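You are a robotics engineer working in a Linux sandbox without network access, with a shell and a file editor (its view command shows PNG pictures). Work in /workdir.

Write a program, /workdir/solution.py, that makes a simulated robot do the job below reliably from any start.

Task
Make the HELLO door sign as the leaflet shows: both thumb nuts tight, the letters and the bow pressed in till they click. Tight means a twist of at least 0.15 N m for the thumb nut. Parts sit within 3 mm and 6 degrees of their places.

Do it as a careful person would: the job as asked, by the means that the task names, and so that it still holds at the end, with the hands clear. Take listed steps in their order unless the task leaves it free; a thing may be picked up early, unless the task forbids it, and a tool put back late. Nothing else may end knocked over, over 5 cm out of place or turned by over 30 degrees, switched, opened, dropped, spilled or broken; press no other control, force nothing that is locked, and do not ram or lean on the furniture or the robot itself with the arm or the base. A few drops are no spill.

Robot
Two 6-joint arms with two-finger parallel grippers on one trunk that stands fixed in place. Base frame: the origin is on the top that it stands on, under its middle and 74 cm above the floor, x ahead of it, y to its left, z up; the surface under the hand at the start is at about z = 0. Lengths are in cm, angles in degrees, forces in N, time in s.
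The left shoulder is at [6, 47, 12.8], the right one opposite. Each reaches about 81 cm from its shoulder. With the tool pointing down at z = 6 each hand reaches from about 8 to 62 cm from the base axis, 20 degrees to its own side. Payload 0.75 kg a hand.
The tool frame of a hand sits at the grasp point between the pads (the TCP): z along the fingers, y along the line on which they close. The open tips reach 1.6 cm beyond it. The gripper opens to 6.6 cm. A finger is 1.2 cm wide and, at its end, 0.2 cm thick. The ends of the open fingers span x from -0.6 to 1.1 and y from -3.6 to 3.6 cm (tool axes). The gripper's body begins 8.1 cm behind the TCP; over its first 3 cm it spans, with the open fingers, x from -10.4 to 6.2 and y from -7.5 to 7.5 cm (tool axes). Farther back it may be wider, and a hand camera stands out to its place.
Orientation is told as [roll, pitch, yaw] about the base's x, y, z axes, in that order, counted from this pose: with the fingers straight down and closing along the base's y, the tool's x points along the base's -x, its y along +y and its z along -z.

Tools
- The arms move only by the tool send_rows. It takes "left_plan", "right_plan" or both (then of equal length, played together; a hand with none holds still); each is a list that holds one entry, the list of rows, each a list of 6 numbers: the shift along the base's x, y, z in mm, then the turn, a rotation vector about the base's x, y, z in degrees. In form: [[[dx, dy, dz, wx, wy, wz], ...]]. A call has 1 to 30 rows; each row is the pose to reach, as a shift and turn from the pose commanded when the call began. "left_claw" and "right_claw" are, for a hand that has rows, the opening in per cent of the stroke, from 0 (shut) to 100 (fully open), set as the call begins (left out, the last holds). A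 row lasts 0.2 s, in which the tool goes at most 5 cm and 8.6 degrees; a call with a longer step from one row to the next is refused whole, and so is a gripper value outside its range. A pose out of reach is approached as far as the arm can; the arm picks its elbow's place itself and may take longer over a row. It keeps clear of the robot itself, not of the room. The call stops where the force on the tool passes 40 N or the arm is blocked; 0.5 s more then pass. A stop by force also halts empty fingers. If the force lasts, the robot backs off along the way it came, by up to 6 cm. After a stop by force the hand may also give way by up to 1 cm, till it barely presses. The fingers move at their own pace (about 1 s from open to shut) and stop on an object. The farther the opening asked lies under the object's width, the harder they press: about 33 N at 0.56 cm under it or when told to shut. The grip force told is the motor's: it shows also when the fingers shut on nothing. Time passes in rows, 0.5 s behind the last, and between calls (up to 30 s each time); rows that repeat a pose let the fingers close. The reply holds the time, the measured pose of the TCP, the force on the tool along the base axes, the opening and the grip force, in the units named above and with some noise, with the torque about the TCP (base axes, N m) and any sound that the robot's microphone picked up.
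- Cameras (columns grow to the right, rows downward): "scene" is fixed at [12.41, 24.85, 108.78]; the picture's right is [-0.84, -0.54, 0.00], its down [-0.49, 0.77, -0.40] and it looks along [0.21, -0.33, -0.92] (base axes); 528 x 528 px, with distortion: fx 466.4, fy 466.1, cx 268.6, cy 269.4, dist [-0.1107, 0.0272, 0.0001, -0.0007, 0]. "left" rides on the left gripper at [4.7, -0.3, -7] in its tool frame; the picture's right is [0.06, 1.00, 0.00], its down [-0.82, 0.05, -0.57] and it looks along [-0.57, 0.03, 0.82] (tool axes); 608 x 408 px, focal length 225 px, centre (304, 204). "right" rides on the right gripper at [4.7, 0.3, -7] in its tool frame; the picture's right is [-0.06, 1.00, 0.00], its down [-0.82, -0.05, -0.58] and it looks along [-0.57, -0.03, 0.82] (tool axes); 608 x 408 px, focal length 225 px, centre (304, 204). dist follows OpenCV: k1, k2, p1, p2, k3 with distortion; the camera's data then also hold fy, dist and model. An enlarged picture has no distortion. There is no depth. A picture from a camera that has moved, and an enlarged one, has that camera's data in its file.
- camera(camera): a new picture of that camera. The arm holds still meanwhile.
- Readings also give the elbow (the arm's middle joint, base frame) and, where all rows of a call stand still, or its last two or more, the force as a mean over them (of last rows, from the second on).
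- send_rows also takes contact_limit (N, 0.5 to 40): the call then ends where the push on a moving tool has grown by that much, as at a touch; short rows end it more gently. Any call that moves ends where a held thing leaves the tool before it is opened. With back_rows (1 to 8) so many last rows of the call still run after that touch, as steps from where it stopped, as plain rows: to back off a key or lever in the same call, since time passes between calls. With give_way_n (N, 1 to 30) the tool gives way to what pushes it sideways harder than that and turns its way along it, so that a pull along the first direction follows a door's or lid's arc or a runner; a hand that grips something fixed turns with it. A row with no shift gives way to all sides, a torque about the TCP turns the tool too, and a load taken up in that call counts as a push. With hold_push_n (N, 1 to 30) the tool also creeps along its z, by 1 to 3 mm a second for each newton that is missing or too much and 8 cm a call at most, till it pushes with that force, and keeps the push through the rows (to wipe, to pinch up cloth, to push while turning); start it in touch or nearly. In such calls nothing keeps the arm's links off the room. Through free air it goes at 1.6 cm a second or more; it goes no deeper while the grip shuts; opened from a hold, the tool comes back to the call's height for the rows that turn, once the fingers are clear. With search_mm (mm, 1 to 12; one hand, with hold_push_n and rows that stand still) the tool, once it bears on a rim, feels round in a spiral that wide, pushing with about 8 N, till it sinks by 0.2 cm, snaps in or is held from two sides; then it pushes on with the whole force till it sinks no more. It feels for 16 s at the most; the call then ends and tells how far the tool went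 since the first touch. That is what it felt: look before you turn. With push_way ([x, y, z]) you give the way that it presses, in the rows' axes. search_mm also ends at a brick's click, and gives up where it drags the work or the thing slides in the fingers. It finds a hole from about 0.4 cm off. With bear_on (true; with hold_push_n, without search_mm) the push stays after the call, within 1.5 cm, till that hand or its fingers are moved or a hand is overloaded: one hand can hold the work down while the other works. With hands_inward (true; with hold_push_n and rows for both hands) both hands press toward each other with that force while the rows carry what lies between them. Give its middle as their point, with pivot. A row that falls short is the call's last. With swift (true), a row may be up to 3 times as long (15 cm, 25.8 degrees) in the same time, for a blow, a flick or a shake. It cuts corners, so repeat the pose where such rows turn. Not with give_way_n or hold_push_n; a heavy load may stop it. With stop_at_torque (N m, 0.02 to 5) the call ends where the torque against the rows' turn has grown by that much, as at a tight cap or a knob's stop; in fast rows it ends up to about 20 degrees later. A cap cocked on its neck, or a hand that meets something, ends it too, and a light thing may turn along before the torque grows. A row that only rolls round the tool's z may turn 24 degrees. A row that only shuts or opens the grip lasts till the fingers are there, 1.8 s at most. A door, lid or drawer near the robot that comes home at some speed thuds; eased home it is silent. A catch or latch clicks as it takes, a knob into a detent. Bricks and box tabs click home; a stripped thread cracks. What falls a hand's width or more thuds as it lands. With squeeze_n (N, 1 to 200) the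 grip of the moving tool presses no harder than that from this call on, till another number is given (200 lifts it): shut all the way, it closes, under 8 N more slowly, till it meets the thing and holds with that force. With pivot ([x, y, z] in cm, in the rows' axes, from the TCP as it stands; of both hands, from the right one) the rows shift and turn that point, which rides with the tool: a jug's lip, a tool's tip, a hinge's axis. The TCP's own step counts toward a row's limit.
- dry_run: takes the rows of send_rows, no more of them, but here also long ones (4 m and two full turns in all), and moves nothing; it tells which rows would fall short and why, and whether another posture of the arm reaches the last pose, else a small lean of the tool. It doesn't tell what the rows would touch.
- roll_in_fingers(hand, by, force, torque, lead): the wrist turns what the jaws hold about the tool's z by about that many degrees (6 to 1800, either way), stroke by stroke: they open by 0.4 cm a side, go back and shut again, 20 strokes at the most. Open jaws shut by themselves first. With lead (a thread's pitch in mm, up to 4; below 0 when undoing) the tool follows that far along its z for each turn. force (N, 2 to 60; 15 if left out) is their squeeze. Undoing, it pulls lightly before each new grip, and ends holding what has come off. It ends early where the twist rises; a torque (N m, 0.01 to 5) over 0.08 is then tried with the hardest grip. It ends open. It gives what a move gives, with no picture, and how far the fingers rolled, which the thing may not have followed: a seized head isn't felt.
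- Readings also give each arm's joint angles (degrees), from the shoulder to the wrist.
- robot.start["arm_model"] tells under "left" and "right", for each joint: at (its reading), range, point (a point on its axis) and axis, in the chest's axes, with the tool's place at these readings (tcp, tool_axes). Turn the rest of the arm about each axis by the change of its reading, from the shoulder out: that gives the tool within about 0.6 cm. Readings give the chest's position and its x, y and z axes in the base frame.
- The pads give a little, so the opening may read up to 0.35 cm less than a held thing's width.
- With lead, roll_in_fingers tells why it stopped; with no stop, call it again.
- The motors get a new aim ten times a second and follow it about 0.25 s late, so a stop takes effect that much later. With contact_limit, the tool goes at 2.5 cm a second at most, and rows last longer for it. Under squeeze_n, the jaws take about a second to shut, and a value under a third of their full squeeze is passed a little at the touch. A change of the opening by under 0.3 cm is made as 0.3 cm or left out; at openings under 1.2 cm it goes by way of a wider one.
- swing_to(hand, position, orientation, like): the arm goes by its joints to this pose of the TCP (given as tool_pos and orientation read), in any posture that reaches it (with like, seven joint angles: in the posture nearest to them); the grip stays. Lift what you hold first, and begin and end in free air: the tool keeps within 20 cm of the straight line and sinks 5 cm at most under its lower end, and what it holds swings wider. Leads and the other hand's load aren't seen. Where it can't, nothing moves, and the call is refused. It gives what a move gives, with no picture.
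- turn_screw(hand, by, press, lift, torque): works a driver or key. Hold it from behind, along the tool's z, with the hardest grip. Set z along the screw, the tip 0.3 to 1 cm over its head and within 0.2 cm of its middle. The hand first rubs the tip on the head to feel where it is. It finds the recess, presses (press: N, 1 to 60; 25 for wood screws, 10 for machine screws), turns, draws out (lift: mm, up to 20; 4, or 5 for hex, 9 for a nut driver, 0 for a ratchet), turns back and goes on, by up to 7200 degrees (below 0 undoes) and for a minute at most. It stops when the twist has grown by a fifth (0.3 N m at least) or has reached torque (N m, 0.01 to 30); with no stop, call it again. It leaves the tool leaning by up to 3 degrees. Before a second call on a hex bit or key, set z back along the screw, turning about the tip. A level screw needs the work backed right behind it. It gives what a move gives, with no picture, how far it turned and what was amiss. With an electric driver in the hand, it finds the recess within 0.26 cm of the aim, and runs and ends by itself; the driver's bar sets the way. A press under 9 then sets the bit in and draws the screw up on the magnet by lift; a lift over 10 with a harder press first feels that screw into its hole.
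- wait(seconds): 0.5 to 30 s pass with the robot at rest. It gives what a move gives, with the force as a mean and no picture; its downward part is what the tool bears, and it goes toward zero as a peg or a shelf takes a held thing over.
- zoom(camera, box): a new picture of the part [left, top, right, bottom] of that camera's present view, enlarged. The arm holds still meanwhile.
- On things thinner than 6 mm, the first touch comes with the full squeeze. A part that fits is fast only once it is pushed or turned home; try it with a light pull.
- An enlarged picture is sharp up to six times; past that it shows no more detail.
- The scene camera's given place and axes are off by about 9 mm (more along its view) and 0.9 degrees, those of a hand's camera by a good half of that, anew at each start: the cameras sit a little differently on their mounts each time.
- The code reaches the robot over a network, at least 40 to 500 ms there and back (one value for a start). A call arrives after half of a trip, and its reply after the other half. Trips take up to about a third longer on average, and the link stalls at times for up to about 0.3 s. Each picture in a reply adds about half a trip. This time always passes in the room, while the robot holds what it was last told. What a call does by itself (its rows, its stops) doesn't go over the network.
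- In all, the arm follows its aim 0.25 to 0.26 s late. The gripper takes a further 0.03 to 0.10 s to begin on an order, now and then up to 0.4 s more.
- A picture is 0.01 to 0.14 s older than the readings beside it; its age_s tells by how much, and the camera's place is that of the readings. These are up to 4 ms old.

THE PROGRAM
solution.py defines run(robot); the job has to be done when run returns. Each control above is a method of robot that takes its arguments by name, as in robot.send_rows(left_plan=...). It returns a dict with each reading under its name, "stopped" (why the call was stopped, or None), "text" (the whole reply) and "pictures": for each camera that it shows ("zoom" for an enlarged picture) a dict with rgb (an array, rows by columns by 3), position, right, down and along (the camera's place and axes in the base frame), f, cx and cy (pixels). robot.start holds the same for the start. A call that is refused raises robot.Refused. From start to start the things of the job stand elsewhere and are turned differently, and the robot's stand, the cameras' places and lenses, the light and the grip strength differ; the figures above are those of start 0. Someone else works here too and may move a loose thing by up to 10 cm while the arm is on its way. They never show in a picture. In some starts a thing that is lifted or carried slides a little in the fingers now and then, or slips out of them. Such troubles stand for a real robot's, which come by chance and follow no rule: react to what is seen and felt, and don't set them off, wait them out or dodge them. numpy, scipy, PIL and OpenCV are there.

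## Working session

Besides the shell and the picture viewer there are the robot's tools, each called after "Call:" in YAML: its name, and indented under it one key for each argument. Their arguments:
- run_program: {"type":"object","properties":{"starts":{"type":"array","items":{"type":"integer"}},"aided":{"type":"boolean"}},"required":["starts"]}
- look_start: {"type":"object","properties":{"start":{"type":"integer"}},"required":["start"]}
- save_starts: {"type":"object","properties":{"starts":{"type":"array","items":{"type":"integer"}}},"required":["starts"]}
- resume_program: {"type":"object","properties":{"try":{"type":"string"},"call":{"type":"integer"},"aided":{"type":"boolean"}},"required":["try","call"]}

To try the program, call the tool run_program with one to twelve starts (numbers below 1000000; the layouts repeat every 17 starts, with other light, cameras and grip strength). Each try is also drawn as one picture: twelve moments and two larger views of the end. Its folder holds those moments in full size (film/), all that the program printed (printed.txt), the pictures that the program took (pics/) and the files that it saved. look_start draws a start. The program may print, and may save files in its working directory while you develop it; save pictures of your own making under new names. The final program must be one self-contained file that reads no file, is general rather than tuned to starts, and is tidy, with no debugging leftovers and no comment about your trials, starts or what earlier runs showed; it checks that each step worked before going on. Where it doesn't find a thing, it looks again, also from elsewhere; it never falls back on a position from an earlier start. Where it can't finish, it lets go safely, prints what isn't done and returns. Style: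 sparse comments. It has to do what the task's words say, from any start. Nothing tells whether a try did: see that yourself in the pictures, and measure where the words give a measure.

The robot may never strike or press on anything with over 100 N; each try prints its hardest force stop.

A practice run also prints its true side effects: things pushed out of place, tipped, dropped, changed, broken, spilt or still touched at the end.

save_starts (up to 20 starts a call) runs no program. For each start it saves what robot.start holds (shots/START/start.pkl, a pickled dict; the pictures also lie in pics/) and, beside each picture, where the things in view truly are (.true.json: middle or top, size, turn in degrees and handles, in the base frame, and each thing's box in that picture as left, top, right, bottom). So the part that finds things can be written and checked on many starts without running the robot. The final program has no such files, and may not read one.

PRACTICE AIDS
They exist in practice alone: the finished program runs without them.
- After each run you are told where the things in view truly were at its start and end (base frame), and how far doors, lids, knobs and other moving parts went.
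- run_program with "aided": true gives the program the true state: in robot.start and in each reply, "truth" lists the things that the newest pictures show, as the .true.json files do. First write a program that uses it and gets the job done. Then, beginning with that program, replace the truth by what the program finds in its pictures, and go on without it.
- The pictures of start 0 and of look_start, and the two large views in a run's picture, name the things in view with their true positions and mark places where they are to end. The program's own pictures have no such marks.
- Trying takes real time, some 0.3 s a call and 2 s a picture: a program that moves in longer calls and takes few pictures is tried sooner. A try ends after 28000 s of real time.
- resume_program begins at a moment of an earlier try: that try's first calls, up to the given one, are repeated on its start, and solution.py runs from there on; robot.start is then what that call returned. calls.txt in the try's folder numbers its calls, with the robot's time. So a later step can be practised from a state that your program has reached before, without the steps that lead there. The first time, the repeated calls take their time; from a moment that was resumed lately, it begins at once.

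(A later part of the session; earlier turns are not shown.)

```bash
cd /workdir && cat src/d_arm.py src/e_grasp.py
```

```text
# ---------------------------------------------------------------- the arms

JOINTS = [0, 1, 3, 4, 5, 6]
STIFFNESS = np.array([90.0, 90, 140, 35, 55, 10])  # N m per rad
STRAY = np.array([0.04, 0.12, 0.12, 0.04, 0.1, 0.05]) * DEG
SHOULDER = np.eye(6)[1]
DOWN = np.diag([-1.0, 1, -1])
STROKE, TIP, WRIST = 6.6, 1.6, 20.0


def tool_down(at, yaw):
    return pose(at, rot(Z * yaw) @ DOWN)


def raised(T, by):
    return pose(Z * by) @ T


class Trouble(Exception):
    """The job can't go on."""


class Slip(Exception):
    """The part isn't where it should be, and has to be found again."""


class Arm:
    """One arm with its camera. Poses given and taken are true ones; joint angles are as read."""

    def __init__(self, robot, side):
        self.robot, self.side = robot, side
        model, chest = robot.start["arm_model"][side], np.array(robot.start["chest position"])
        # the last joint is counted clockwise, as a nut is tightened
        self.senses = np.r_[np.ones(5), np.sign(np.dot(model["axis"][-1], model["tool_axes"][2]))]
        self.zero = np.array(model["at"])[JOINTS] * DEG * self.senses
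        self.limits = np.sort(np.array(model["range"])[JOINTS] * DEG * self.senses[:, None])
        self.points = np.array(model["point"])[JOINTS] + chest
        self.axes = np.array([unit(model["axis"][j]) for j in JOINTS]) * self.senses[:, None]
        self.home = pose(np.array(model["tcp"]) + chest, Rotation.from_matrix(np.array(model["tool_axes"]).T).as_matrix())
        self.shoulder = self.points[1]
        self.offsets, self.shift = np.zeros(6), np.zeros(3)
        self.sightings = []
        self.note(robot.start)
        # the joints' friction bands, the weights (N) of hand and elbow that make them sag, and what sag is left
        self.habits = np.r_[np.array([0.11, 1.1, 0.4, 0.07, 0.17, 0.14]) * DEG, 3, 2.6, np.zeros(6)]
        self.doubt = np.diag(np.r_[[0.15] * 3, [0.35 * DEG] * 3, 0.2 * self.habits[:6], 1, 2, STRAY] ** 2)
        self.aim = self.q - self.sag(self.q)
        self.camera = Picture(robot.start["pictures"][side])
        self.nominal_mount = inv(self.chain(self.q)[0]) @ self.camera.given
        self.mount = self.nominal_mount
        self.load, self.snapped = None, False

    def chain(self, q):
        R, t, axes, points = np.eye(3), np.zeros(3), np.empty((6, 3)), np.empty((6, 3))
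        for j in range(6):
            axes[j], points[j] = R @ self.axes[j], R @ self.points[j] + t
            R = R @ rot(self.axes[j] * (q[j] - self.zero[j]))
            t = points[j] - R @ self.points[j]
        T = pose(t, R) @ self.home
        return T, np.r_[np.cross(axes, T[:3, 3] - points).T, axes.T]

    def invert(self, T, q):
        for _ in range(25):
            now, J = self.chain(q)
            miss = np.r_[T[:3, 3] - now[:3, 3], cv2.Rodrigues(T[:3, :3] @ now[:3, :3].T)[0].ravel()]
            if np.abs(miss).max() < 1e-4:
                return q
            change = np.linalg.solve(J.T @ J + 1e-5 * np.eye(6), J.T @ miss)
            q = q + change / max(1, np.abs(change).max() / 0.5)
        return None

    def place(self, q):
        return pose(self.shift) @ self.chain(q + self.offsets)[0]

    @property
    def tool(self):
        return self.place(self.q)

    def solve(self, T, near=None):
        """Joint angles for a pose, or None where it is out of comfortable reach."""
        T = pose(-self.shift) @ T
        out = apply(T, -Z * WRIST) - self.shoulder
        if norm(out) > 59.0:
            return None
        seed = near
        if near is None:
            seed = np.array([np.arctan2(out[1], out[0]), 0.2, 1.3, 0, 1.5, 0])
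            seed[5] = rotvec(inv(self.chain(seed)[0]) @ T)[2]
        q = self.invert(T, seed)
        if q is None:
            return None
        q = q - self.offsets
        if near is None:
            q[5] = (q[5] + np.pi) % (2 * np.pi) - np.pi
        margin = (4 if near is None else 1) * DEG
        return q if np.all((q > self.limits[:, 0] + margin) & (q < self.limits[:, 1] - margin)) else None

    def note(self, reply):
        get = lambda name: reply[f"{self.side}_{name}"]
        read_pose = pose(get("tool_pos"), Rotation.from_euler("xyz", get("orientation"), degrees=True).as_matrix() @ DOWN)
        angles = np.array(get("joint angles"))[JOINTS] * DEG * self.senses
        q = self.invert(read_pose, angles)
        self.q = angles if q is None else q
        self.opening = get("opening")
        self.force = np.array(reply.get(f"{self.side}_mean force", get("ft_force")))
        self.torque = np.array(get("wrist_torque"))

    def give(self, q):
        """How far the joints give to a newton of weight at the hand and at the elbow."""
        T, J = self.chain(q)
        lever = J[2] + np.cross(J[3:].T, -T[:3, 2] * 14)[:, 2]
        return -np.c_[lever, np.eye(6)[1] * (lever[1] - lever[2])] / (100 * STIFFNESS[:, None])

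    def sag(self, q):
        return self.give(q) @ self.habits[6:8] + self.habits[8:]

    def call(self, name, **args):
        reply = getattr(self.robot, name)(**args)
        self.note(reply)
        for sound in re.findall(r"\b(snap|click|pop)\b", " ".join(re.findall(r"heard:.*", reply["text"]))):
            self.snapped = sound != "pop"
        return reply

    def play(self, aims, opening=None, **extra):
        """Sends joint aims as rows. Tells whether all of them ran."""
        poses = [self.chain(self.aim)[0]]
        for aim in aims:
            A, B = poses[-1], self.chain(aim)[0]
            move, spin = B[:3, 3] - A[:3, 3], rotvec(B[:3, :3] @ A[:3, :3].T)
            n = int(max(norm(move) / 4.8, norm(spin) / ((25 if extra.get("swift") else 8.3) * DEG))) + 1
            poses += [pose(A[:3, 3] + move * k / n, rot(spin * k / n) @ A[:3, :3]) for k in range(1, n + 1)]
        if opening is not None:
            extra[self.side + "_claw"] = float(np.clip(opening / STROKE * 100, 0, 100))
        while len(poses) > 1:
            A = poses[0]
            rows = [np.r_[(B[:3, 3] - A[:3, 3]) * 10, rotvec(B[:3, :3] @ A[:3, :3].T) / DEG] for B in poses[1:31]]
            far = [k for k, row in enumerate(rows) if norm(row[3:]) > 165]
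            rows = rows[:far[0]] if far else rows
            reply = self.call("send_rows", **{self.side + "_plan": [np.round(rows, 3).tolist()]}, **extra)
            poses = poses[len(rows):]
            if reply["stopped"] or any("out of reach" in key for key in reply):
                log("stopped", self.side, reply["stopped"], [key for key in reply if "out of reach" in key])  #dbg
                self.lose_aim("now the measured" in reply["text"])
                if self.load and "left the tool" in reply["text"]:
                    raise Slip
                return False
        self.aim = np.array(aims[-1])
        if self.load and not fills(self.load, self.opening):
            raise Slip
        return True

    def follow(self, path, opening=None, free=True, **extra):
        """Goes along joint angles. Each aim leads its joint by the friction's lag, and lets go of it at the end."""
        begin, aims, way = self.q, [], np.zeros(6)
        kept = np.exp(-norm(path[-1] - begin) / 0.3)
        self.habits[8:] *= kept
        self.doubt[14:] *= kept
        self.doubt[:, 14:] *= kept
        self.doubt[14:, 14:] += np.diag(STRAY ** 2 * (1.03 - kept ** 2))
        for before, q in zip([begin] + path, path):
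            way = np.where(np.abs(q - before) > 0.02 * DEG, np.sign(q - before), way)
            aims.append(q - self.sag(q) + way * self.habits[:6])
        done = self.play(aims + aims[-1:] * 2 + [path[-1] - self.sag(path[-1])], opening, **extra)
        if done and free:
            trace("follow", self.side, begin, path[-1], self.q, way, self.habits.copy(), gap(self.place(path[-1]), self.tool))  #dbg
            self.learn(way, self.q - path[-1])
        return done

    def learn(self, way, beyond):
        """Shares the joints' misses out among the aim, as we reckon it, the friction and the sag."""
        T, J = self.chain(self.aim)
        M = np.linalg.inv(J)
        M[:, 3:] = M[:, 3:] @ T[:3, :3]
        moved = way != 0
        H = np.c_[M, -np.diag(way), self.give(self.q), np.eye(6)][moved]
        noise = M @ np.diag(np.r_[[0.06] * 3, [0.1 * DEG] * 3] ** 2) @ M.T + np.eye(6) * (0.1 * DEG) ** 2
        gain = self.doubt @ H.T @ np.linalg.inv(H @ self.doubt @ H.T + noise[moved][:, moved])
        change = gain @ beyond[moved]
        self.doubt -= gain @ H @ self.doubt
        self.aim = self.aim + M @ change[:6]
        self.habits += change[6:]
        self.habits[:6] = np.maximum(self.habits[:6], 0)
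        trace("learn", self.side, change[:6])  #dbg

    def lose_aim(self, reset):
        """A stop leaves the aim near the arm, or resets it to the arm's very place."""
        self.aim = self.q - (0 if reset else self.sag(self.q))
        self.doubt[:6, :6] += np.diag(np.r_[[0.3] * 3, [0.3 * DEG] * 3] ** 2)

    def swing(self, T, opening=None, pace=1.0):
        """Moves straight through free air, turning the way that the joints allow."""
        goal, A = self.solve(T), self.tool
        if goal is None:
            return False
        samples = [self.place(self.q + (goal - self.q) * s) for s in np.linspace(0, 1, 9)]
        moves = np.array([gap(A, B) for A, B in zip(samples, samples[1:])])
        n = int(8 * max(np.linalg.norm(moves[:, :3], axis=1).max() / 4, np.linalg.norm(moves[:, 3:], axis=1).max() / 0.13) / pace) + 2
        path = []
        for s in np.minimum(np.arange(1, n + 1) / (n - 0.7), 1):
            q = self.q + (goal - self.q) * s
            straight = self.solve(pose(A[:3, 3] * (1 - s) + T[:3, 3] * s, self.place(q)[:3, :3]), q)
            path.append(q if straight is None else straight)
        return self.follow(path, opening)

    def line(self, T, opening=None, pace=1.0, **extra):
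        A, q, path = self.tool, self.q, []
        move = gap(A, T)
        n = int(max(norm(move[:3]) / 2.5, norm(move[3:]) / 0.11) / pace) + 1
        for k in range(1, n + 1):
            q = self.solve(A @ step(move * k / n), q)
            if q is None:
                return False
            path.append(q)
        return self.follow(path, opening, **extra)

    def settle(self, T, within=0.08, tries=4):
        for _ in range(tries):
            miss = gap(self.tool, T)
            if max(norm(miss[:2]), abs(miss[2]) / 2, 6 * norm(miss[3:])) < within:
                return True
            self.line(T)
        return norm(gap(self.tool, T)[:3]) < 3 * within

    def sunk(self, q, held, z):
        """The joints once the shoulder alone has brought the held part to this height."""
        for _ in range(2):
            q = q + SHOULDER * (z - (self.place(q) @ held)[2, 3]) / self.chain(q)[1][2, 1]
        return q

    def line_up(self, goal, held, within, half, tries=12):
        """Hovers so that the shoulder alone, which strays least, would lower the held part onto the goal.

        Tells whether it got there.
        """
        for left in range(tries, -1, -1):
            q = self.sunk(self.q, held, goal[2, 3])
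            miss = gap(self.place(q) @ held, goal)
            height = (self.tool @ held)[2, 3] - goal[2, 3]
            level = 0.2 < height < 0.85 and norm(miss[3:5]) < 0.7 * DEG
            off = np.abs(miss[:2]).max() + half * abs(miss[5])
            if not left or level and off < within * (1.8 - 0.8 * left / tries):
                return off < 6 * within
            if level:
                effect = np.array([gap(self.place(q) @ held, self.place(q + 1e-3 * e) @ held) / 1e-3 for e in np.eye(6)]).T
                effect = effect[[0, 1, 5]][:, [0, 4, 5]] * [[1], [1], [half + 0.5]]
                change = np.linalg.solve(effect, miss[[0, 1, 5]] * (1, 1, half + 0.5))
                worth = np.abs(change) * np.linalg.norm(effect, axis=0) > 0.4 * within
                self.follow([self.q + np.eye(6)[:, [0, 4, 5]] @ (change * worth)])
            else:
                q = self.solve(goal @ inv(held), self.q)
                if q is None:
                    return False
                q = self.sunk(q, held, goal[2, 3] + 0.55)
                self.follow([(self.q + q) / 2, q])

    def lower(self, held, z):
        q = self.sunk(self.q, held, z)
        return self.follow([self.q + (q - self.q) * s for s in (0.4, 0.7, 1)], free=False)

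    def strain(self, force):
        """How far the aims have to lie beyond the joints for the hand to push with this force."""
        return self.chain(self.q)[1][:3].T @ force / 100 / (2 * STIFFNESS)

    def press(self, force):
        """Pushes straight down with about so many newtons, each joint bearing its share, and lets up again."""
        rest, strain = self.q - self.sag(self.q), self.strain(-Z * force)
        done = self.play([rest + strain * s for s in (0.3, 0.5, 0.7, 0.85, 1, 1, 1)])
        log("pressed", force, self.force, self.tool[:3, 3])  #dbg
        if done:
            self.play([self.q - self.sag(self.q) + strain * s for s in (0.6, 0.3, 0)])

    def feel(self):
        """Lets the robot feel round for the hole under what the hand holds."""
        reply = self.call("send_rows", **{self.side + "_plan": [[[0.0] * 6] * 3]}, hold_push_n=8, search_mm=3, push_way=[0, 0, -1])
        self.lose_aim(False)
        if "now the measured" not in reply["text"]:
            self.aim = self.aim + self.strain(-self.force)
            self.doubt[:6, :6] *= 4
            self.play([self.q - self.sag(self.q)] * 2)
        log("felt", self.force)  #dbg

    def roll(self, to, pace, opening=None, **extra):
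        """Turns the last joint alone, by so much a row."""
        n = int(abs(to - self.aim[5]) / pace) + 1
        aims = [np.r_[self.aim[:5], angle] for angle in np.linspace(self.aim[5], to, n + 1)[1:]]
        return self.play(aims, opening, swift=bool(pace > 8.3 * DEG), **extra)

    def twist(self):
        """The torque (N m) with which the hand turns what it holds clockwise."""
        return float(-self.torque @ self.tool[:3, 2])

    def grip(self, opening, rows=2, **extra):
        self.play([self.aim] * rows, opening, **extra)

    def picture(self, points=None):
        """A picture, enlarged round these points, whose pose is the camera's true one; the fingers are masked."""
        if points is None:
            pic = Picture(self.robot.camera(camera=self.side)["pictures"][self.side])
        else:
            self.camera.pose = self.tool @ self.mount
            pic = Picture(self.robot.zoom(camera=self.side, box=self.camera.box_round(points))["pictures"]["zoom"])
        q = self.invert(pic.given @ inv(self.nominal_mount), self.q)
        self.q = pic.q = self.q if q is None else q
        pic.opening = self.opening
        return self.locate_camera(pic)

    def locate_camera(self, pic):
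        pic.tool = self.place(pic.q)
        pic.pose = pic.tool @ self.mount
        mask = finger_shape(pic.opening, True).draw(np.zeros_like(pic.hidden), pic, pic.tool)
        grow = 2 * int(pic.f / 80) + 3
        pic.hidden = cv2.dilate(mask, np.ones((grow, grow), np.uint8))
        return pic

    def calibrate_mount(self, pics):
        """Finds where the camera sits on the hand from the fingers' outline."""
        sights = []
        for original in pics:
            pic = copy.copy(original)
            pic.rgb = np.maximum(pic.rgb, 0.36 * np.percentile(pic.rgb, 80))
            pic.smooth, pic.pose = cv2.GaussianBlur(pic.rgb, (0, 0), 0.7), self.nominal_mount
            pic.hidden = np.ones_like(pic.hidden)
            half = int(pic.opening * 16 + 90)
            pic.hidden[:330, pic.size[0] // 2 - half:pic.size[0] // 2 + half] = 0
            sights.append(Sight(pic, finger_shape(pic.opening)))
        sd = [0.6, 0.6, 0.9, 0.008, 0.008, 0.008]
        best = max((fit(sights, slide(sights[:1], pose(self.nominal_mount[:3, 2] * depth), 1.5)[0], sd,
                        (10, 6, 3, 3), np.eye(4)) for depth in (-2.2, -1.1, 0, 1.1, 2.2)), key=lambda f: f.share)
        if best.share > 0.6:
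            self.mount = inv(best.T) @ self.nominal_mount
        return best.share

    def calibrate_joints(self, pic, seen, known):
        """Refines the joints' zero errors from a thing seen at one pose and known to be at another."""
        self.sightings.append((pic.q, known @ inv(seen) @ pic.tool))
        noise = np.r_[[0.07] * 3, [0.25 * DEG] * 3]
        spread = np.r_[np.array([1.2, 0.5, 0.5, 3, 3, 3]) * DEG, 2, 2, 0.3]
        for _ in range(3):
            rows, misses = [np.diag(1 / spread)], [-np.r_[self.offsets, self.shift] / spread]
            for q, T in self.sightings:
                now, J = self.chain(q + self.offsets)
                rows.append(np.c_[J, np.eye(6, 3)] / noise[:, None])
                misses.append(np.r_[T[:3, 3] - now[:3, 3] - self.shift, rotvec(T[:3, :3] @ now[:3, :3].T)] / noise)
            change = np.linalg.lstsq(np.concatenate(rows), np.concatenate(misses), rcond=None)[0]
            self.offsets, self.shift = self.offsets + change[:6], self.shift + change[6:]


# ---------------------------------------------------------------- choosing a grasp

PAD = np.array([0.36, 0, TIP - 0.5])
# width between the fingers, places along the part, height of the fingertips over its origin
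HOLDS = {"plank": (5.8, [0], 0.3), "leaf": (2.55, [0], 0.65), "bow": (1.9, [0], 2.8), "nut": (2.6, [0], 0.45),
         "H": (4.4, [-1.27, 1.27], 0.7), "E": (4.4, [0, -1.2, 1.2], 0.7), "L": (4.4, [-1.27], 0.7), "O": (4.4, [0], 0.7)}
# how high over its seat the part enters, how true it has to be there, its half length,
# and how far aside (from the camera, down the sign) and how high it is held to see the seat
ENTRY = {"plank": (STUD_TOP, 0.07, 13, (0, 0), 3.1), "nut": (STUD_TOP - PLANK_TOP, 0.04, 0, (3, 0), 2.4),
         "leaf": (PEG_TOP, 0.04, 0.7, (1, 4.2), 3.2), "bow": (PEG_TOP - BOW_SEAT, 0.03, 0.3, (1.5, 4), 3.6),
         **{name: (POCKET_DEPTH, 0.035, 2, (0, 0), 3.4) for name in LETTERS}}
FRAME = {name: np.r_[level_ring(box(w, h), 0), level_ring(box(w, h), top)] for name, w, h, top in
         [("nut", 3.2, 3.2, NUT_TOP), ("leaf", 7, 5, HUB_TOP), ("bow", 7, 8, BOW_TOP)] + [(n, 5, 6.6, LETTER_TOP) for n in LETTERS]}
# where the fingertips press: along the part, how far apart, how high
PRESS = {"H": (0, 0.5, LETTER_TOP), "E": (0, 3.3, LETTER_TOP), "L": (-0.7, 3.2, LETTER_TOP), "O": (0, 3.2, LETTER_TOP),
         "bow": (0, 0.5, BOW_TOP)}
# where a part is laid between two grasps: how far along and up the round, in how many turns, and how it lies
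STAGE = {"plank": (2.5, -6.6, 1, pose()), "leaf": (2.5, -8.4, 2, pose()), "nut": (9, -8.4, 12, pose()),
         "bow": (4, -9.7, 12, pose(Y * 2) @ turn(X * 23 * DEG)), **{name: (5, -9.5, 8, pose()) for name in LETTERS}}
BODY = np.array([(x, y, z) for x in (-10.4, -2, 6.2) for y in (-7.5, 0, 7.5) for z in (-8.1, -14)])


def open_for(name):
    return min(HOLDS[name][0] + 1.1, STROKE)


def fills(name, opening):
    """Whether the shut fingers stand as far apart as they do on this part; they sink into the bow's knot."""
    return -(0.9 if name == "bow" else 0.5) < opening - HOLDS[name][0] < 0.3


def spins(count):
    return [turn(Z * 2 * np.pi * k / count) for k in range(count)]


def twins(name):
    """The turns that leave the part looking the same."""
    return spins({"nut": 12, "H": 2, "O": 2, "leaf": 2}.get(name, 1))


def grasps(name):
    """Poses of the tool in the part's frame, each with what it costs, the cheapest first."""
    _, places, height = HOLDS[name]
    pad = PAD * (0.15 if name == "nut" else 1, 1, 1)
    rolls = {"plank": [0], "bow": [0, -12, 12, -24, 24]}.get(name, [0, -12, 12])
    found = [(pose((x, 0, height + 0.5)) @ spin @ pose(R=DOWN) @ turn(Y * tilt * DEG) @ turn(X * roll * DEG) @ pose(-pad),
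              (tilt / 9) ** 2 + abs(roll) / 4 + 0.2 * abs(x))
             for x in places for spin in spins(12 if name == "nut" else 2) for tilt in (0, -12, 12, -24, 24, -36, 36) for roll in rolls]
    return sorted(found, key=lambda grasp: grasp[1])


def squared(name, held):
    """How the part sits once the fingers have shut on it."""
    across = unit(held[1, :3] * (name == "nut", 1, 0))
    held = pose(PAD, align(held[:3, :3] @ across, Y)) @ pose(-PAD) @ held
    return pose(-Y * held[1, 3]) @ held


def finger_points(opening):
    return np.array([(x, side * (opening / 2 + out), z) for side in (-1, 1)
                     for x, out, z in ((-0.15, 0, TIP), (0.9, 0, TIP), (-0.15, 0.2, TIP), (0.9, 0.2, TIP),
                                       (-0.6, 0.8, 0.3), (1.1, 0.8, 0.3), (-1, 1.3, -0.7), (1.3, 1.3, -0.7))])


def distance_to(part, points):
    """How far the points lie outside the box round the part."""
    low, high = part.shape.a.min(0), part.shape.a.max(0)
    P = apply(inv(part.T), points)
    return np.maximum(low - P, P - high).max(1).min()
```

```bash
cd /workdir && cat src/c_shapes.py src/e_find.py src/a_geom.py
```

```text
# ---------------------------------------------------------------- the parts (x reads along the sign, y up the sign)

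PINK, BROWN, WHITE = (0.6, -1.2, 0.6), (0.8, -1.3, 0.3), (-0.3, 0.1, 0.6)
GREEN, YELLOW, DARK = (-1.1, 0.9, 0.0), (0.45, 0.35, -0.8), (-0.3, -0.3, -0.1)
WOOD = (0.3, 0.0, -0.7)


def level_ring(ring, z):
    return np.c_[ring, np.full(len(ring), z)]


def walls(lower, upper):
    return [[[lower[i - 1], lower[i], upper[i], upper[i - 1]]] for i in range(len(lower))]


def prism(ring, z0, z1, holes=()):
    """Faces of an upright prism; ring and holes run anticlockwise."""
    rings = [np.array(ring, float)] + [np.array(h, float)[::-1] for h in holes]
    faces = [[level_ring(r, z1) for r in rings], [level_ring(r[::-1], z0) for r in rings]]
    for r in rings:
        faces += walls(level_ring(r, z0), level_ring(r, z1))
    return faces


def lathe(profile, sides, at=(0, 0)):
    """Faces of a turned body, from (radius, z) pairs going up."""
    rings = [level_ring(circle(r, sides) + at, z) for r, z in profile]
    faces = [[rings[-1]], [rings[0][::-1]]]
    for lower, upper in zip(rings, rings[1:]):
        faces += walls(lower, upper)
    return faces


def circle(radius, sides):
    a = np.arange(sides) * 2 * np.pi / sides
    return radius * np.c_[np.cos(a), np.sin(a)]


def box(w, h, cut=0.0):
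    w, h = w / 2, h / 2
    half = [(w - cut, -h), (w, cut - h), (w, h - cut), (w - cut, h)] if cut else [(w, -h), (w, h)]
    return np.r_[half, -np.array(half)]


def grown(ring, by):
    ring = np.array(ring, float)
    d = np.roll(ring, -1, 0) - ring
    n = d[:, ::-1] * (1, -1) / np.linalg.norm(d, axis=1)[:, None]
    before = np.roll(n, 1, 0)
    return ring + by * (n + before) / (1 + (n * before).sum(1))[:, None]


def strip(a, b):
    return [[[a[i], a[i + 1], b[i + 1], b[i]]] for i in range(len(a) - 1)]


def mirrored(sheets, axis):
    return sheets + [[np.array(f[0]) * (1 - 2 * axis)] for f in sheets]


BOARD_TOP, ROUND_TOP, ROUND_RADIUS = 0.9, 2.1, 15.4
STUD_X, STUD_Y, STUD_TOP, PEG_Y, PEG_TOP = 13.1, -2.0, 2.1, 8.5, 1.8
PLANK_TOP, POCKET_DEPTH, LETTER_PITCH, LETTER_TOP = 1.2, 0.44, 4.2, 1.7
NUT_TOP, HUB_TOP, BOW_TOP, BOW_SEAT = 2.2, 1.55, 3.72, 0.1

H_HALF = np.array([(-1.8, -2.2), (-0.75, -2.2), (-0.75, -0.525), (0.75, -0.525), (0.75, -2.2), (1.8, -2.2)])
E_HALF = np.array([(-1.8, -2.2), (1.8, -2.2), (1.8, -1.3), (-0.75, -1.3), (-0.75, -0.45), (1.3, -0.45)])
GLYPHS = {"H": np.r_[H_HALF, -H_HALF],
          "E": np.r_[E_HALF, E_HALF[::-1] * (1, -1)],
          "L": np.array([(-1.8, -2.2), (1.8, -2.2), (1.8, -1.15), (-0.75, -1.15), (-0.75, 2.2), (-1.8, 2.2)]),
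          "O": box(3.6, 4.4, 0.9)}


def letter_shape(name):
    return Shape(prism(GLYPHS[name], 0, LETTER_TOP, [box(1.5, 2.3, 0.3)] if name == "O" else []), PINK)


PLANK_SIDE = np.c_[np.linspace(-14.8, 14.8, 9), np.full(9, -2.9)]
SLAB = Shape(prism(np.r_[PLANK_SIDE, -PLANK_SIDE], 0, PLANK_TOP), BROWN)


def plank_shape():
    ring = np.r_[PLANK_SIDE, -PLANK_SIDE]
    pockets = [(grown(GLYPHS[name], 0.06) + ((i - 2) * LETTER_PITCH, 0))[::-1] for i, name in enumerate("HELLO")]
    faces = [[level_ring(r, PLANK_TOP) for r in [ring] + pockets]]
    faces += walls(level_ring(ring, 0), level_ring(ring, PLANK_TOP))
    for r in pockets:
        faces += walls(level_ring(r, PLANK_TOP - POCKET_DEPTH), level_ring(r, PLANK_TOP))
    return Shape(faces, BROWN)


def leaf_shape():
    half = np.array([(0, 0), (0.156, 0.213), (0.447, 0.329), (0.747, 0.246), (1, 0)])
    blade = np.r_[half, half[-2:0:-1] * (1, -1)]
    leaves = [[np.c_[3 * blade @ rot(Z * angle)[:2, :2].T + (x, 0), 0.5 + 0.12 * blade[:, 0]]]
              for x, angle in ((6.42, 0), (5.63, 0.741), (3.81, 0.941), (1.87, 1.1))]
    stem = [[level_ring(box(14, 0.3), 0.5)]]
    sheets = stem + mirrored(leaves[:1] + mirrored(leaves[1:], Y), X)
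    return Shape(prism(box(2.55, 2.55), 0, HUB_TOP, [box(1.47, 1.47)]), GREEN, sheets)


def bow_shape():
    """The origin is at the tip of the pin."""
    rings = [level_ring(box(1.69 - inset, 1.9 - inset, 0.28), z)
             for inset, z in ((0.32, 1.92), (0, 2.13), (0, 3.51), (0.32, BOW_TOP))]
    knot = [[rings[-1]], [rings[0][::-1]]] + sum((walls(a, b) for a, b in zip(rings, rings[1:])), [])
    x = np.array([0.6, 2.53, 3.57, 4.23, 4.6, 4.37, 3.62, 2.57, 0.6])
    z = np.array([2.81, 3.6, 3.84, 3.6, 2.99, 2.19, 1.87, 2.12, 2.93])
    loop = strip(np.c_[x, -0.515 - 0.1835 * x, z], np.c_[x, 0.442 + 0.379 * x, z])
    inner = [(0.1, -0.8, 2.6), (0.46, -2, 2.24), (0.9, -3.2, 2.4), (1.38, -4.49, 2.44)]
    outer = [(0.83, -0.6, 2.61), (1.69, -1.7, 2.25), (2.52, -2.7, 2.35), (3.37, -3.74, 2.45)]
    tail = strip(inner[:3], outer[:3]) + [[inner[2:] + [(2.36, -3.56, 2.31)] + outer[:1:-1]]]
    return Shape(knot, YELLOW, mirrored(loop + tail, X))


def nut_shape():
    return Shape(lathe([(0.8, 0), (1.28, 0.35), (1.28, 1.76), (0.89, NUT_TOP)], 16), YELLOW)


def knurl_shapes():
    """The nut from close by: its outline, and those of its cone and its top."""
    star = circle(1, 48) * np.tile([1, 0.95], 24)[:, None]
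    foot, neck, top = (level_ring(star * r, z) for r, z in ((1.3, 0.35), (1.3, 1.76), (0.9, NUT_TOP)))
    cone = [[top]] + walls(neck, top)
    return [Shape(faces, None) for faces in (cone + walls(foot, neck), cone, [[top]])]


def round_shapes():
    grooves = [[(side * (np.sqrt(ROUND_RADIUS ** 2 - y * y) - 0.7), y, 0) for side in (-1, 1)]
               for y in (11.5, 7, 2.5, -6.5, -11)]
    stud = [(0.26, 0), (0.26, STUD_TOP - 0.12), (0.17, STUD_TOP)]
    return (Shape([[level_ring(circle(ROUND_RADIUS, 96), 0)]], WHITE, lines=grooves),
            Shape(lathe(stud, 12, (-STUD_X, STUD_Y)) + lathe(stud, 12, (STUD_X, STUD_Y)), DARK),
            Shape(prism(box(1.35, 1.35) + (0, PEG_Y), 0, PEG_TOP), WOOD))


BLADE = np.array([(-2.3, 0.607, -4.4), (-0.128, 0, 1.6), (0.858, 0, 1.6), (0.858, 0.174, 1.6), (1.81, 2.435, -3.3),
                  (1.77, 9, -3.45), (-2.3, 9, -4.4)])
KNUCKLE = np.array([(-2.3, 0.6, -4.4), (3.08, 0.45, -5.22), (3.08, 9, -5.22), (-2.3, 9, -4.4)])
PALM = np.array([(-2.3, -9, -4.4), (-2.3, 9, -4.4), (-2.3, 9, -8), (-2.3, -9, -8)])


def finger_shape(opening, whole=False):
    sheets = mirrored([[ring + Y * opening / 2] for ring in ([BLADE, KNUCKLE] if whole else [BLADE])], Y)
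    return Shape([], DARK, sheets + ([[PALM]] if whole else []))


DISC, STUDS, PEG = round_shapes()
SHAPES = {"plank": plank_shape(), "nut": nut_shape(), "leaf": leaf_shape(), "bow": bow_shape(),
          **{name: letter_shape(name) for name in GLYPHS}}
CLOSE = {"plank": [SHAPES["plank"]], "nut": knurl_shapes(), "bow": [SHAPES["bow"]],
         **{name: [SHAPES[name], Shape(SHAPES[name].faces[:1], None, weight=0.5)] for name in ("leaf", *GLYPHS)}}
STUD_END = Shape(lathe([(0.25, PLANK_TOP), (0.25, STUD_TOP - 0.1), (0.17, STUD_TOP)], 12), None)
PEG_END = Shape([[level_ring(box(1.35, 1.35) + (0, PEG_Y), PEG_TOP)]], None)
PEG_CLOSE = {"leaf": [PEG, PEG_END], "bow": [PEG_END, Shape([[level_ring(box(0.56, 0.56) + (0, PEG_Y), PEG_TOP)]], None)]}


# ---------------------------------------------------------------- finding things

RIM = Shape(DISC.faces, WHITE)


def find_round(pic):
    """The round's middle, wherever it lies on the table."""
    fits = []
    for x in (25, 45):
        for y in (-30, -10, 10, 30):
            near = slide([Sight(pic, RIM)], flat(x, y, ROUND_TOP, 0), 16)[0]
            near = pose(pic.on_level(pic.project(near[:3, 3]), ROUND_TOP))
            fits.append(fit([Sight(pic, RIM)], near, [3, 3, 1.5, 0.015, 0.015, 0.01], (8, 4, 3)))
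    return max(fits, key=lambda f: f.share * min(f.count, 50))


def turn_round(pic, T, before, placed):
    """The round's whole pose, by its grooves, studs and peg, or by the parts placed on it when it lay as before."""
    sd = [1, 1, 1.5, 0.01, 0.01, 0.1]
    T = fit([Sight(pic, RIM)], T, sd[:5] + [0.001], (12, 6, 3)).T
    marks = [Sight(pic, SLAB if p.name == "plank" else p.shape, offset=inv(before) @ p.T) for p in placed]
    marks += [Sight(pic, PEG), Sight(pic, STUDS)]

    def score(U):
        return sum(s.residuals(U, 4)[1].mean() for s in marks if s.measure(U, 5, 3))

    turns = sorted((T @ turn(Z * a * DEG) for a in range(0, 360, 3)), key=score)[-3:]
    return max((fit(marks + [Sight(pic, DISC)], U, sd, (6, 4, 3)) for U in turns), key=lambda f: f.share)


LETTERS = "HELO"
# half length, turns to try, and ways to lie (tilt about x and y, height of the origin over the ground)
LYING = {"plank": (15, range(0, 360, 6), [(0, 0, 0)]),
         "leaf": (9.5, range(0, 180, 10), [(0, 0, 0)]),
         "bow": (5, range(0, 360, 20), [(26, 0, 0), (14, 20, 0), (14, -20, 0), (-45, 0, 0)]),
         "nut": (1.5, [0], [(0, 0, 0)]),
         "H": (2.9, range(0, 180, 15), [(0, 0, 0)]), "O": (2.9, range(0, 180, 15), [(0, 0, 0)]),
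         "E": (2.9, range(0, 360, 15), [(0, 0, 0)]), "L": (2.9, range(0, 360, 15), [(0, 0, 0)])}


def tint_map(view, name):
    """The part's tint over its usual level in the view, within the range that a part shows."""
    level = np.log(view.smooth + 10) @ SHAPES[name].tint
    if name == "nut":
        glint = int(2.2 * view.f / view.pose[2, 3]) | 1
        level = cv2.morphologyEx(level, cv2.MORPH_CLOSE, cv2.getStructuringElement(cv2.MORPH_ELLIPSE, (glint, glint)))
    clear = (view.hidden == 0) & (view.smooth.max(2) > 22)
    usual = np.percentile(level[clear], 35) if clear.any() else 0
    return np.where(clear, np.clip(level - usual, -0.1, 0.45), 0).astype(np.float32)


def likeness(level, figure, margin):
    """How much the map looks like the figure on a plain ground, for each place of the figure's box."""
    support = np.zeros_like(figure)
    cv2.fillConvexPoly(support, cv2.boxPoints(cv2.minAreaRect(cv2.findNonZero(figure))).round().astype(np.int32), 1)
    support = cv2.dilate(support, cv2.getStructuringElement(cv2.MORPH_ELLIPSE, (2 * margin + 1,) * 2))
    x, y, w, h = cv2.boundingRect(support)
    figure, support = (m[y:y + h, x:x + w].astype(np.float32) for m in (figure, support))
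    support /= support.sum()
    share = (figure * support).sum()
    mean, square, together = (cv2.matchTemplate(a, b, cv2.TM_CCORR) for a, b in
                              ((level, support), (level ** 2, support), (level, (figure - share) * support)))
    score = together / np.sqrt(share * (1 - share) * (np.maximum(square - mean ** 2, 0) + 0.04 ** 2) + 1e-9)
    return score, (x, y)


class Part:
    def __init__(self, name, T, score=0.0):
        self.name, self.T, self.score = name, T, score

    @property
    def shape(self):
        return SHAPES[self.name]

    @property
    def middle(self):
        return apply(self.T, self.shape.middle)


def judge(pic, name, T):
    """How well a part at this pose explains the colours round it, up to 1."""
    half = LYING[name][0]
    view = pic.plan(apply(T, SHAPES[name].middle), 1.5 * half + 3, 0.06 + half / 60)
    figure = SHAPES[name].draw(np.zeros_like(view.hidden), view, T)
    if (figure & view.hidden).sum() >= 0.6 * figure.sum():
        return 0.0
    score, (x, y) = likeness(tint_map(view, name), figure & ~view.hidden, 6)
    return float(score[y, x])


def identify(pic, names, at, span):
    """The part, out of those named, that the picture shows within span of this point."""
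    half = LYING[names[0]][0]
    cell = 0.08 + half / 35
    view = pic.plan(at, 1.25 * half + span + 1.5, cell)
    level = tint_map(view, names[0])
    guesses = []
    for name in names:
        shape = SHAPES[name]
        for tx, ty, _ in LYING[name][2]:
            for yaw in LYING[name][1]:
                T = flat(*at, yaw * DEG) @ turn(np.array([tx, ty, 0]) * DEG) @ pose(-shape.middle)
                score, corner = likeness(level, shape.draw(np.zeros_like(view.hidden), view, T), 4)
                _, best, _, place = cv2.minMaxLoc(score)
                guesses.append((best, name, pose(np.r_[(np.array(place) - corner) * (cell, -cell), 0]) @ T))
    guesses.sort(key=lambda g: -g[0])
    parts = []
    for best, name, T in guesses[:5]:
        if best > max(0.35, guesses[0][0] - 0.12):
            found = fit_part([pic], name, T, 0.5)
            parts.append(Part(name, found.T, (judge(pic, name, found.T) + found.share) / 2))
    return max(parts, key=lambda p: p.score, default=Part(names[0], pose(at)))


def fit_part(pics, name, T, off):
    """Fits a lying part whose outline may be off by so many cm."""
    shape, half = SHAPES[name], LYING[name][0]
    centre = pose(shape.middle)
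    tilt = 0.25 if name == "bow" else min(0.15, 0.6 / half)
    reach = int(np.clip(off * pics[-1].f / norm(pics[-1].pose[:3, 3] - T[:3, 3]), 4, 24))
    found = fit([Sight(pic, shape, offset=inv(centre)) for pic in pics], T @ centre,
                [1, 1, 0.7, tilt, tilt, 0.01 if name == "nut" else 0.3], (reach, reach * 2 // 3 + 1, 4, 3), spacing=3)
    found.T = found.T @ inv(centre)
    return found


def fit_close(pic, name, T, sd, more=()):
    """Fits a part that is seen from close by; where it has slipped from T, looks round there."""
    centre = pose(SHAPES[name].middle)
    sights = [Sight(pic, shape) for shape in CLOSE[name]] + list(more)
    for sight in sights:
        sight.offset = inv(centre)
    reach, sd = int(pic.f / 40) + 4, np.array(sd)
    spins = [turn(Z * a * DEG) for a in ((0, -5, 5) if name == "nut" else (0,))]
    found = max((fit(sights, T @ centre @ S, sd, (reach, reach // 2 + 1, 4, 3)) for S in spins), key=lambda f: f.share)
    if found.share < 0.8:
        moved = slide([Sight(pic, SHAPES[name], offset=inv(centre))], T @ centre, 1.5)[0]
        found = max([found] + [fit(sights, moved @ S, 3 * sd, (2 * reach, reach, reach // 2 + 1, 4, 3)) for S in spins],
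                    key=lambda f: f.share)
    show([s for s in sights if s.pic is pic], found.T, name)  #dbg
    found.T = found.T @ inv(centre)
    return found


def search(pic, names, at, span, ground):
    """All parts of these names that the picture shows within span of this point, where there is ground for them."""
    half = LYING[names[0]][0]
    size, cell = min(half / 1.7, 3), 0.3
    at = np.array([at[0], at[1], BOARD_TOP + 0.8])
    view = pic.plan(at, span + 3, cell)
    level = tint_map(view, names[0])
    spots = cv2.GaussianBlur(level, (0, 0), size / cell) - cv2.GaussianBlur(level, (0, 0), 2.5 * size / cell)
    top = (spots == cv2.dilate(spots, np.ones((int(half / cell) | 1,) * 2))) & (spots > 0.025)
    places = [view.on_level(ij[::-1], at[2]) for ij in np.argwhere(top)[np.argsort(-spots[top])]]
    places = [pic.on_level(pic.project(p), ground(p) + 0.8) for p in places if ground(p)][:9 if half < 4 else 3]
    parts = []
    for part in sorted((identify(pic, names, p, 0.6 * half) for p in places), key=lambda p: -p.score):
        if part.score > 0.6 and ground(part.middle) and all(norm(part.middle - p.middle) > half for p in parts):
            parts.append(part)
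    return parts
"""Builds the HELLO door sign: plank, thumb nuts, letters, leaf spray, bow.

Lengths are in cm, angles in radians unless named otherwise. Poses are 4 x 4 matrices.
"""
import copy
import re

import cv2
import numpy as np
from scipy.spatial.transform import Rotation

DEG = np.pi / 180
X, Y, Z = np.eye(3)


# ---------------------------------------------------------------- poses

def pose(t=(0, 0, 0), R=None):
    T = np.eye(4)
    T[:3, 3] = t
    if R is not None:
        T[:3, :3] = R
    return T


def rot(v):
    return cv2.Rodrigues(np.asarray(v, float))[0]


def rotvec(R):
    return Rotation.from_matrix(R[:3, :3]).as_rotvec()


def turn(v):
    return pose(R=rot(v))


def inv(T):
    return pose(-T[:3, :3].T @ T[:3, 3], T[:3, :3].T)


def apply(T, P):
    return np.asarray(P, float) @ T[:3, :3].T + T[:3, 3]


def step(v):
    return pose(v[:3], rot(v[3:]))


def gap(A, B):
    """B as seen from A: shift and rotation vector."""
    D = inv(A) @ B
    return np.r_[D[:3, 3], rotvec(D)]


def norm(v):
    return float(np.linalg.norm(v))


def unit(v):
    return np.asarray(v, float) / norm(v)


def align(a, b):
    """The least rotation that takes direction a to b."""
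    axis = np.cross(a, b)
    return rot(axis / max(norm(axis), 1e-9) * np.arctan2(norm(axis), np.dot(a, b)))


def heading(T):
    return np.arctan2(T[1, 0] - T[0, 1], T[0, 0] + T[1, 1])


def flat(x, y, z, yaw):
    return pose((x, y, z), rot(Z * yaw))


def lean(T):
    return np.arccos(np.clip(abs(T[2, 2]), 0, 1))
```

Call:
run_program:
  starts: [0,1,3,5]

```text
start 0: the program ran to its end; ended at 455 s after 237 calls; force stops 0; side effects: none; picture: runs/023_start0/film.png
truly, at the start (base frame, cm): sign plank middle [50.5, 20.5, 1.5], turned -90.0 degrees; leaf spray middle [37.3, 24.5, 1.7], turned -52.0 degrees; thumb nut middle [40.2, -47.6, 2.0], turned 76.0 degrees; thumb nut middle [20.9, -35.0, 2.0], turned 80.0 degrees; h-shaped letter middle [55.4, -34.4, 1.8], turned 94.0 degrees; e-shaped letter middle [46.3, -49.0, 1.8], turned -136.0 degrees; l-shaped letter middle [59.0, -41.6, 0.9], turned -36.0 degrees; l-shaped letter middle [28.0, -45.6, 1.8], turned 47.0 degrees; o-shaped letter middle [50.2, -42.2, 1.8], turned 53.0 degrees; yellow bow middle [18.3, 12.4, 1.7], turned -173.0 degrees; door round middle [38.4, -9.0, 2.5], turned -90.0 degrees; sign board middle [38.0, -9.0, 1.4], turned -90.0 degrees
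truly, at the end (base frame, cm): sign plank middle [35.6, -9.0, 2.7], turned -90.0 degrees; leaf spray middle [46.1, -8.9, 2.9], turned 90.0 degrees; thumb nut middle [40.2, -47.6, 2.0], turned 76.0 degrees; thumb nut middle [20.9, -35.0, 2.0], turned 80.0 degrees; h-shaped letter middle [55.4, -34.4, 1.8], turned 94.0 degrees; e-shaped letter middle [46.3, -49.0, 1.8], turned -136.0 degrees; l-shaped letter middle [59.0, -41.6, 0.9], turned -36.0 degrees; l-shaped letter middle [28.0, -45.6, 1.8], turned 47.0 degrees; o-shaped letter middle [50.2, -42.2, 1.8], turned 53.0 degrees; yellow bow middle [28.0, -5.0, 3.4], turned -60.0 degrees

start 1: the program ran to its end; ended at 496 s after 269 calls; force stops 0; side effects: none; picture: runs/023_start1/film.png
truly, at the start (base frame, cm): sign plank middle [50.5, 20.5, 1.5], turned -90.0 degrees; leaf spray middle [39.5, 21.0, 1.7], turned -86.0 degrees; thumb nut middle [28.2, -49.5, 2.0], turned 70.0 degrees; thumb nut middle [53.3, -35.9, 2.0], turned 112.0 degrees; h-shaped letter middle [51.4, -30.5, 1.8], turned 100.0 degrees; e-shaped letter middle [52.8, -46.5, 1.8], turned 135.0 degrees; l-shaped letter middle [43.9, -34.1, 1.8], turned -113.0 degrees; l-shaped letter middle [25.6, -33.1, 1.8], turned 68.0 degrees; o-shaped letter middle [49.1, -55.6, 1.6], turned 78.0 degrees; yellow bow middle [31.8, 16.2, 2.2], turned 89.0 degrees; door round middle [38.4, -9.0, 2.5], turned -90.0 degrees
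truly, at the end (base frame, cm): sign plank middle [35.6, -9.0, 2.7], turned -90.0 degrees; leaf spray middle [46.1, -9.0, 2.9], turned 91.0 degrees; thumb nut middle [28.2, -49.5, 2.0], turned 70.0 degrees; thumb nut middle [53.3, -35.9, 2.0], turned 112.0 degrees; h-shaped letter middle [51.4, -30.5, 1.8], turned 100.0 degrees; e-shaped letter middle [52.8, -46.5, 1.8], turned 135.0 degrees; l-shaped letter middle [43.9, -34.1, 1.8], turned -113.0 degrees; l-shaped letter middle [25.6, -33.1, 1.8], turned 68.0 degrees; o-shaped letter middle [49.1, -55.6, 1.6], turned 78.0 degrees; yellow bow middle [28.0, -4.9, 3.4], turned -60.0 degrees

start 3: the program ran to its end; ended at 451 s after 241 calls; force stops 0; side effects: none; picture: runs/023_start3/film.png
truly, at the start (base frame, cm): sign plank middle [50.5, 20.5, 1.5], turned -90.0 degrees; leaf spray middle [37.9, 25.5, 1.7], turned 80.0 degrees; thumb nut middle [26.0, -44.8, 2.0], turned -132.0 degrees; thumb nut middle [46.6, -54.3, 2.0], turned -168.0 degrees; h-shaped letter middle [56.2, -35.4, 1.6], turned -76.0 degrees; e-shaped letter middle [34.6, -34.1, 1.8], turned -116.0 degrees; l-shaped letter middle [36.2, -54.0, 1.8], turned -28.0 degrees; l-shaped letter middle [45.4, -44.1, 1.8], turned 90.0 degrees; o-shaped letter middle [25.8, -28.8, 1.8], turned 104.0 degrees; yellow bow middle [23.1, 13.0, 2.2], turned -28.0 degrees; door round middle [38.4, -9.0, 2.5], turned -90.0 degrees; sign board middle [38.0, -9.0, 1.4], turned -90.0 degrees
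truly, at the end (base frame, cm): sign plank middle [35.5, -9.0, 2.7], turned -90.0 degrees; leaf spray middle [46.1, -8.9, 2.9], turned -90.0 degrees; thumb nut middle [26.0, -44.8, 2.0], turned -132.0 degrees; thumb nut middle [46.6, -54.3, 2.0], turned -168.0 degrees; h-shaped letter middle [56.2, -35.4, 1.6], turned -76.0 degrees; e-shaped letter middle [34.6, -34.1, 1.8], turned -116.0 degrees; l-shaped letter middle [36.2, -54.0, 1.8], turned -28.0 degrees; l-shaped letter middle [45.4, -44.1, 1.8], turned 90.0 degrees; o-shaped letter middle [25.8, -28.8, 1.8], turned 104.0 degrees; yellow bow middle [27.4, -5.4, 3.4], turned -57.0 degrees

start 5: the program ran to its end; ended at 443 s after 228 calls; force stops 0; side effects: none; picture: runs/023_start5/film.png
truly, at the start (base frame, cm): sign plank middle [50.5, 20.5, 1.5], turned -90.0 degrees; leaf spray middle [39.4, 25.6, 1.7], turned -86.0 degrees; thumb nut middle [56.8, -39.4, 1.1], turned -167.0 degrees; thumb nut middle [48.4, -46.0, 2.0], turned -66.0 degrees; h-shaped letter middle [51.0, -35.8, 1.8], turned 49.0 degrees; e-shaped letter middle [37.0, -42.6, 1.8], turned -153.0 degrees; l-shaped letter middle [25.7, -48.6, 1.8], turned -58.0 degrees; l-shaped letter middle [20.3, -30.2, 1.8], turned 94.0 degrees; o-shaped letter middle [22.2, -38.6, 1.8], turned -20.0 degrees; yellow bow middle [24.7, 14.9, 2.6], turned 73.0 degrees
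truly, at the end (base frame, cm): sign plank middle [35.5, -9.0, 2.7], turned -90.0 degrees; leaf spray middle [46.0, -9.0, 2.9], turned -89.0 degrees; thumb nut middle [56.8, -39.4, 1.1], turned -167.0 degrees; thumb nut middle [48.4, -46.0, 2.0], turned -66.0 degrees; h-shaped letter middle [51.0, -35.8, 1.8], turned 49.0 degrees; e-shaped letter middle [37.0, -42.6, 1.8], turned -153.0 degrees; l-shaped letter middle [25.7, -48.6, 1.8], turned -58.0 degrees; l-shaped letter middle [20.3, -30.2, 1.8], turned 94.0 degrees; o-shaped letter middle [22.2, -38.6, 1.8], turned -20.0 degrees; yellow bow middle [27.8, -5.0, 3.4], turned -60.0 degrees
```

```bash
cd /workdir && grep -n "checkpoint step9" runs/023_start0/log.txt; sed -n '/checkpoint step9/,$p' runs/023_start0/log.txt | cut -c1-200 | head -70
```

```text
58:[112 227s] checkpoint step9
[112 227s] checkpoint step9
[116 236s] inspect bow [18.28 12.07  2.68] [('bow', 0.87, array([18.13, 11.96,  2.6 ]), 25)]
[118 242s] pre-grasp bow 5.2 0.9 [ 0.1  -0.24 -0.03 -1.53 -0.88  0.12] 23.5 2.56 [-12.   0.   0.]
[122 248s] at grasp [ 0.08 -0.09 -0.13  0.08 -0.09 -0.12]
[123 250s] gripped 1.29 [ 0.13 -0.14 -0.13  0.25  0.12 -0.06]
[124 252s] checkpoint held2
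[129 269s] round 0.96 192 [ 0.07 -0.01  0.01 -0.01 -0.06  0.05] [0.07 0.02 0.01 0.09 0.15 0.21]
[130 269s] in hand bow 0.23 228 [-0.49  0.61  0.11  3.75  1.89 -0.38] [0.52 0.69 0.18]
[132 273s] in hand bow 0.41 147 [-0.46  0.42  0.06  0.68 -2.11  0.85] [2.21 0.95 0.29]
[134 277s] staged [ 0.01  0.08 -0.15 -0.27 -0.15  0.03]
[138 284s] inspect bow [28.05 -5.13  4.43] [('bow', 0.9, array([28.09, -5.11,  4.39]), 24)]
[140 287s] pre-grasp bow 2.0 0.89 [-0.09 -0.1  -0.14 -0.69  0.83 -0.49] 23.4 4.25 [0. 0. 0.]
[142 291s] at grasp [-0.07 -0.02  0.2   0.12 -0.11  0.08]
[143 293s] gripped 1.15 [-0.06 -0.01  0.21  0.02 -0.03 -0.1 ]
[144 295s] checkpoint held2
[148 301s] round 0.95 191 [ 0.01  0.01 -0.   -0.02 -0.04  0.  ] [0.07 0.02 0.01 0.09 0.15 0.23]
[149 301s] in hand bow 0.23 224 [-0.27  0.59  0.11  4.05  3.21 -0.98] [1.64 0.65 0.22]
[151 305s] in hand bow 0.47 136 [ 0.03  0.11 -0.15 -0.46 -3.95 -2.51] [1.32 0.66 0.51]
[153 309s] staged [ 0.02 -0.06  0.   -0.05  0.16  0.14]
[158 317s] inspect bow [27.99 -5.16  4.24] [('bow', 0.9, array([27.94, -5.28,  4.36]), 24)]
[160 321s] pre-grasp bow 2.0 0.9 [-0.09 -0.08 -0.11 -0.52  0.78 -0.54] 23.5 4.25 [0. 0. 0.]
[162 324s] at grasp [ 0.05  0.02 -0.16  0.    0.16  0.03]
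[163 327s] gripped 1.15 [ 0.04  0.08 -0.18 -0.1   0.12  0.12]
[164 329s] checkpoint held2
[168 335s] round 0.95 191 [-0.04  0.02 -0.01 -0.01 -0.04 -0.01] [0.07 0.02 0.01 0.09 0.15 0.22]
[169 335s] in hand bow 0.26 217 [-0.13  0.83  0.48  8.54 -1.36 -1.51] [0.61 0.54 0.21]
[171 339s] in hand bow 0.43 144 [-0.27  0.21  0.03 -2.26 -3.6   1.25] [2.06 1.09 0.26]
[173 343s] staged [-0.01  0.07  0.01 -0.15 -0.1   0.14]
[177 349s] inspect bow [28.13 -5.08  4.27] [('bow', 0.9, array([27.99, -5.19,  4.34]), 24)]
[179 353s] pre-grasp bow 2.0 0.88 [-0.1  -0.06 -0.1  -0.67  0.86 -0.64] 23.4 4.24 [0. 0. 0.]
[181 356s] at grasp [ 0.07 -0.07 -0.01  0.14  0.18 -0.06]
[182 359s] gripped 1.15 [ 0.06 -0.02 -0.01 -0.06  0.23 -0.15]
[183 361s] checkpoint held2
[187 367s] round 0.97 186 [ 0.03 -0.01  0.01 -0.   -0.05 -0.03] [0.07 0.02 0.01 0.09 0.15 0.23]
[188 367s] in hand bow 0.25 224 [-0.23  0.23 -0.09 -1.26 -0.03  2.63] [0.55 0.61 0.15]
[190 372s] in hand bow 0.44 151 [-0.    0.4  -0.12  1.52 -5.11  1.14] [1.32 0.88 0.32]
[192 375s] staged [-0.01 -0.02  0.01 -0.03  0.1  -0.14]
[197 383s] inspect bow [28.05 -5.15  4.24] [('bow', 0.91, array([27.97, -5.24,  4.32]), 24)]
[199 387s] pre-grasp bow 2.0 0.9 [-0.07 -0.06 -0.06 -0.47  0.9  -0.64] 23.6 4.26 [0. 0. 0.]
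[202 392s] at grasp [ 0.03 -0.05  0.02 -0.04 -0.04 -0.14]
[203 394s] gripped 1.15 [ 0.04 -0.03  0.02 -0.14 -0.04 -0.14]
[204 396s] checkpoint held2
[208 403s] round 0.96 185 [-0.01 -0.01  0.01 -0.02 -0.03  0.02] [0.07 0.02 0.01 0.09 0.15 0.23]
[209 403s] in hand bow 0.22 222 [-0.45  0.5   0.16  1.86  3.27  0.19] [0.56 0.78 0.16]
[211 407s] in hand bow 0.41 151 [-0.1   0.38 -0.09  0.9  -4.77  1.32] [1.79 0.97 0.45]
[213 411s] staged [ 0.05 -0.01 -0.   -0.05  0.08 -0.1 ]
[217 417s] inspect bow [28.02 -5.09  4.27] [('bow', 0.9, array([27.96, -5.13,  4.34]), 24)]
[219 421s] pre-grasp bow 2.0 0.9 [-0.08 -0.08 -0.09 -0.52  1.   -0.59] 23.5 4.24 [0. 0. 0.]
[222 426s] at grasp [ 0.01  0.    0.02 -0.05  0.16 -0.03]
[223 428s] gripped 1.15 [ 0.02  0.04  0.02 -0.25  0.26  0.01]
[224 430s] checkpoint held2
[228 437s] round 0.95 190 [ 0.   -0.01 -0.01 -0.01 -0.04  0.01] [0.07 0.02 0.01 0.09 0.15 0.22]
[229 437s] in hand bow 0.21 224 [-0.38  0.53  0.36  2.47  1.7  -0.4 ] [0.73 0.84 0.16]
[231 441s] in hand bow 0.44 137 [-0.02  0.08 -0.13 -1.05 -4.09 -2.2 ] [1.3  0.7  0.58]
[233 445s] staged [-0.02  0.1   0.03 -0.32  0.27  0.06]
[235 448s] Traceback (most recent call last):
  File "solution.py", line 1806, in run
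    checkpoint(j,f"step{k}"); j.install(*S[k])
                              ~~~~~~~~~^^^^^^^
  File "solution.py", line 1642, in install
    raise Trouble(f"the {name} won't go into its place")
<run_path>.Trouble: the bow won't go into its place
```

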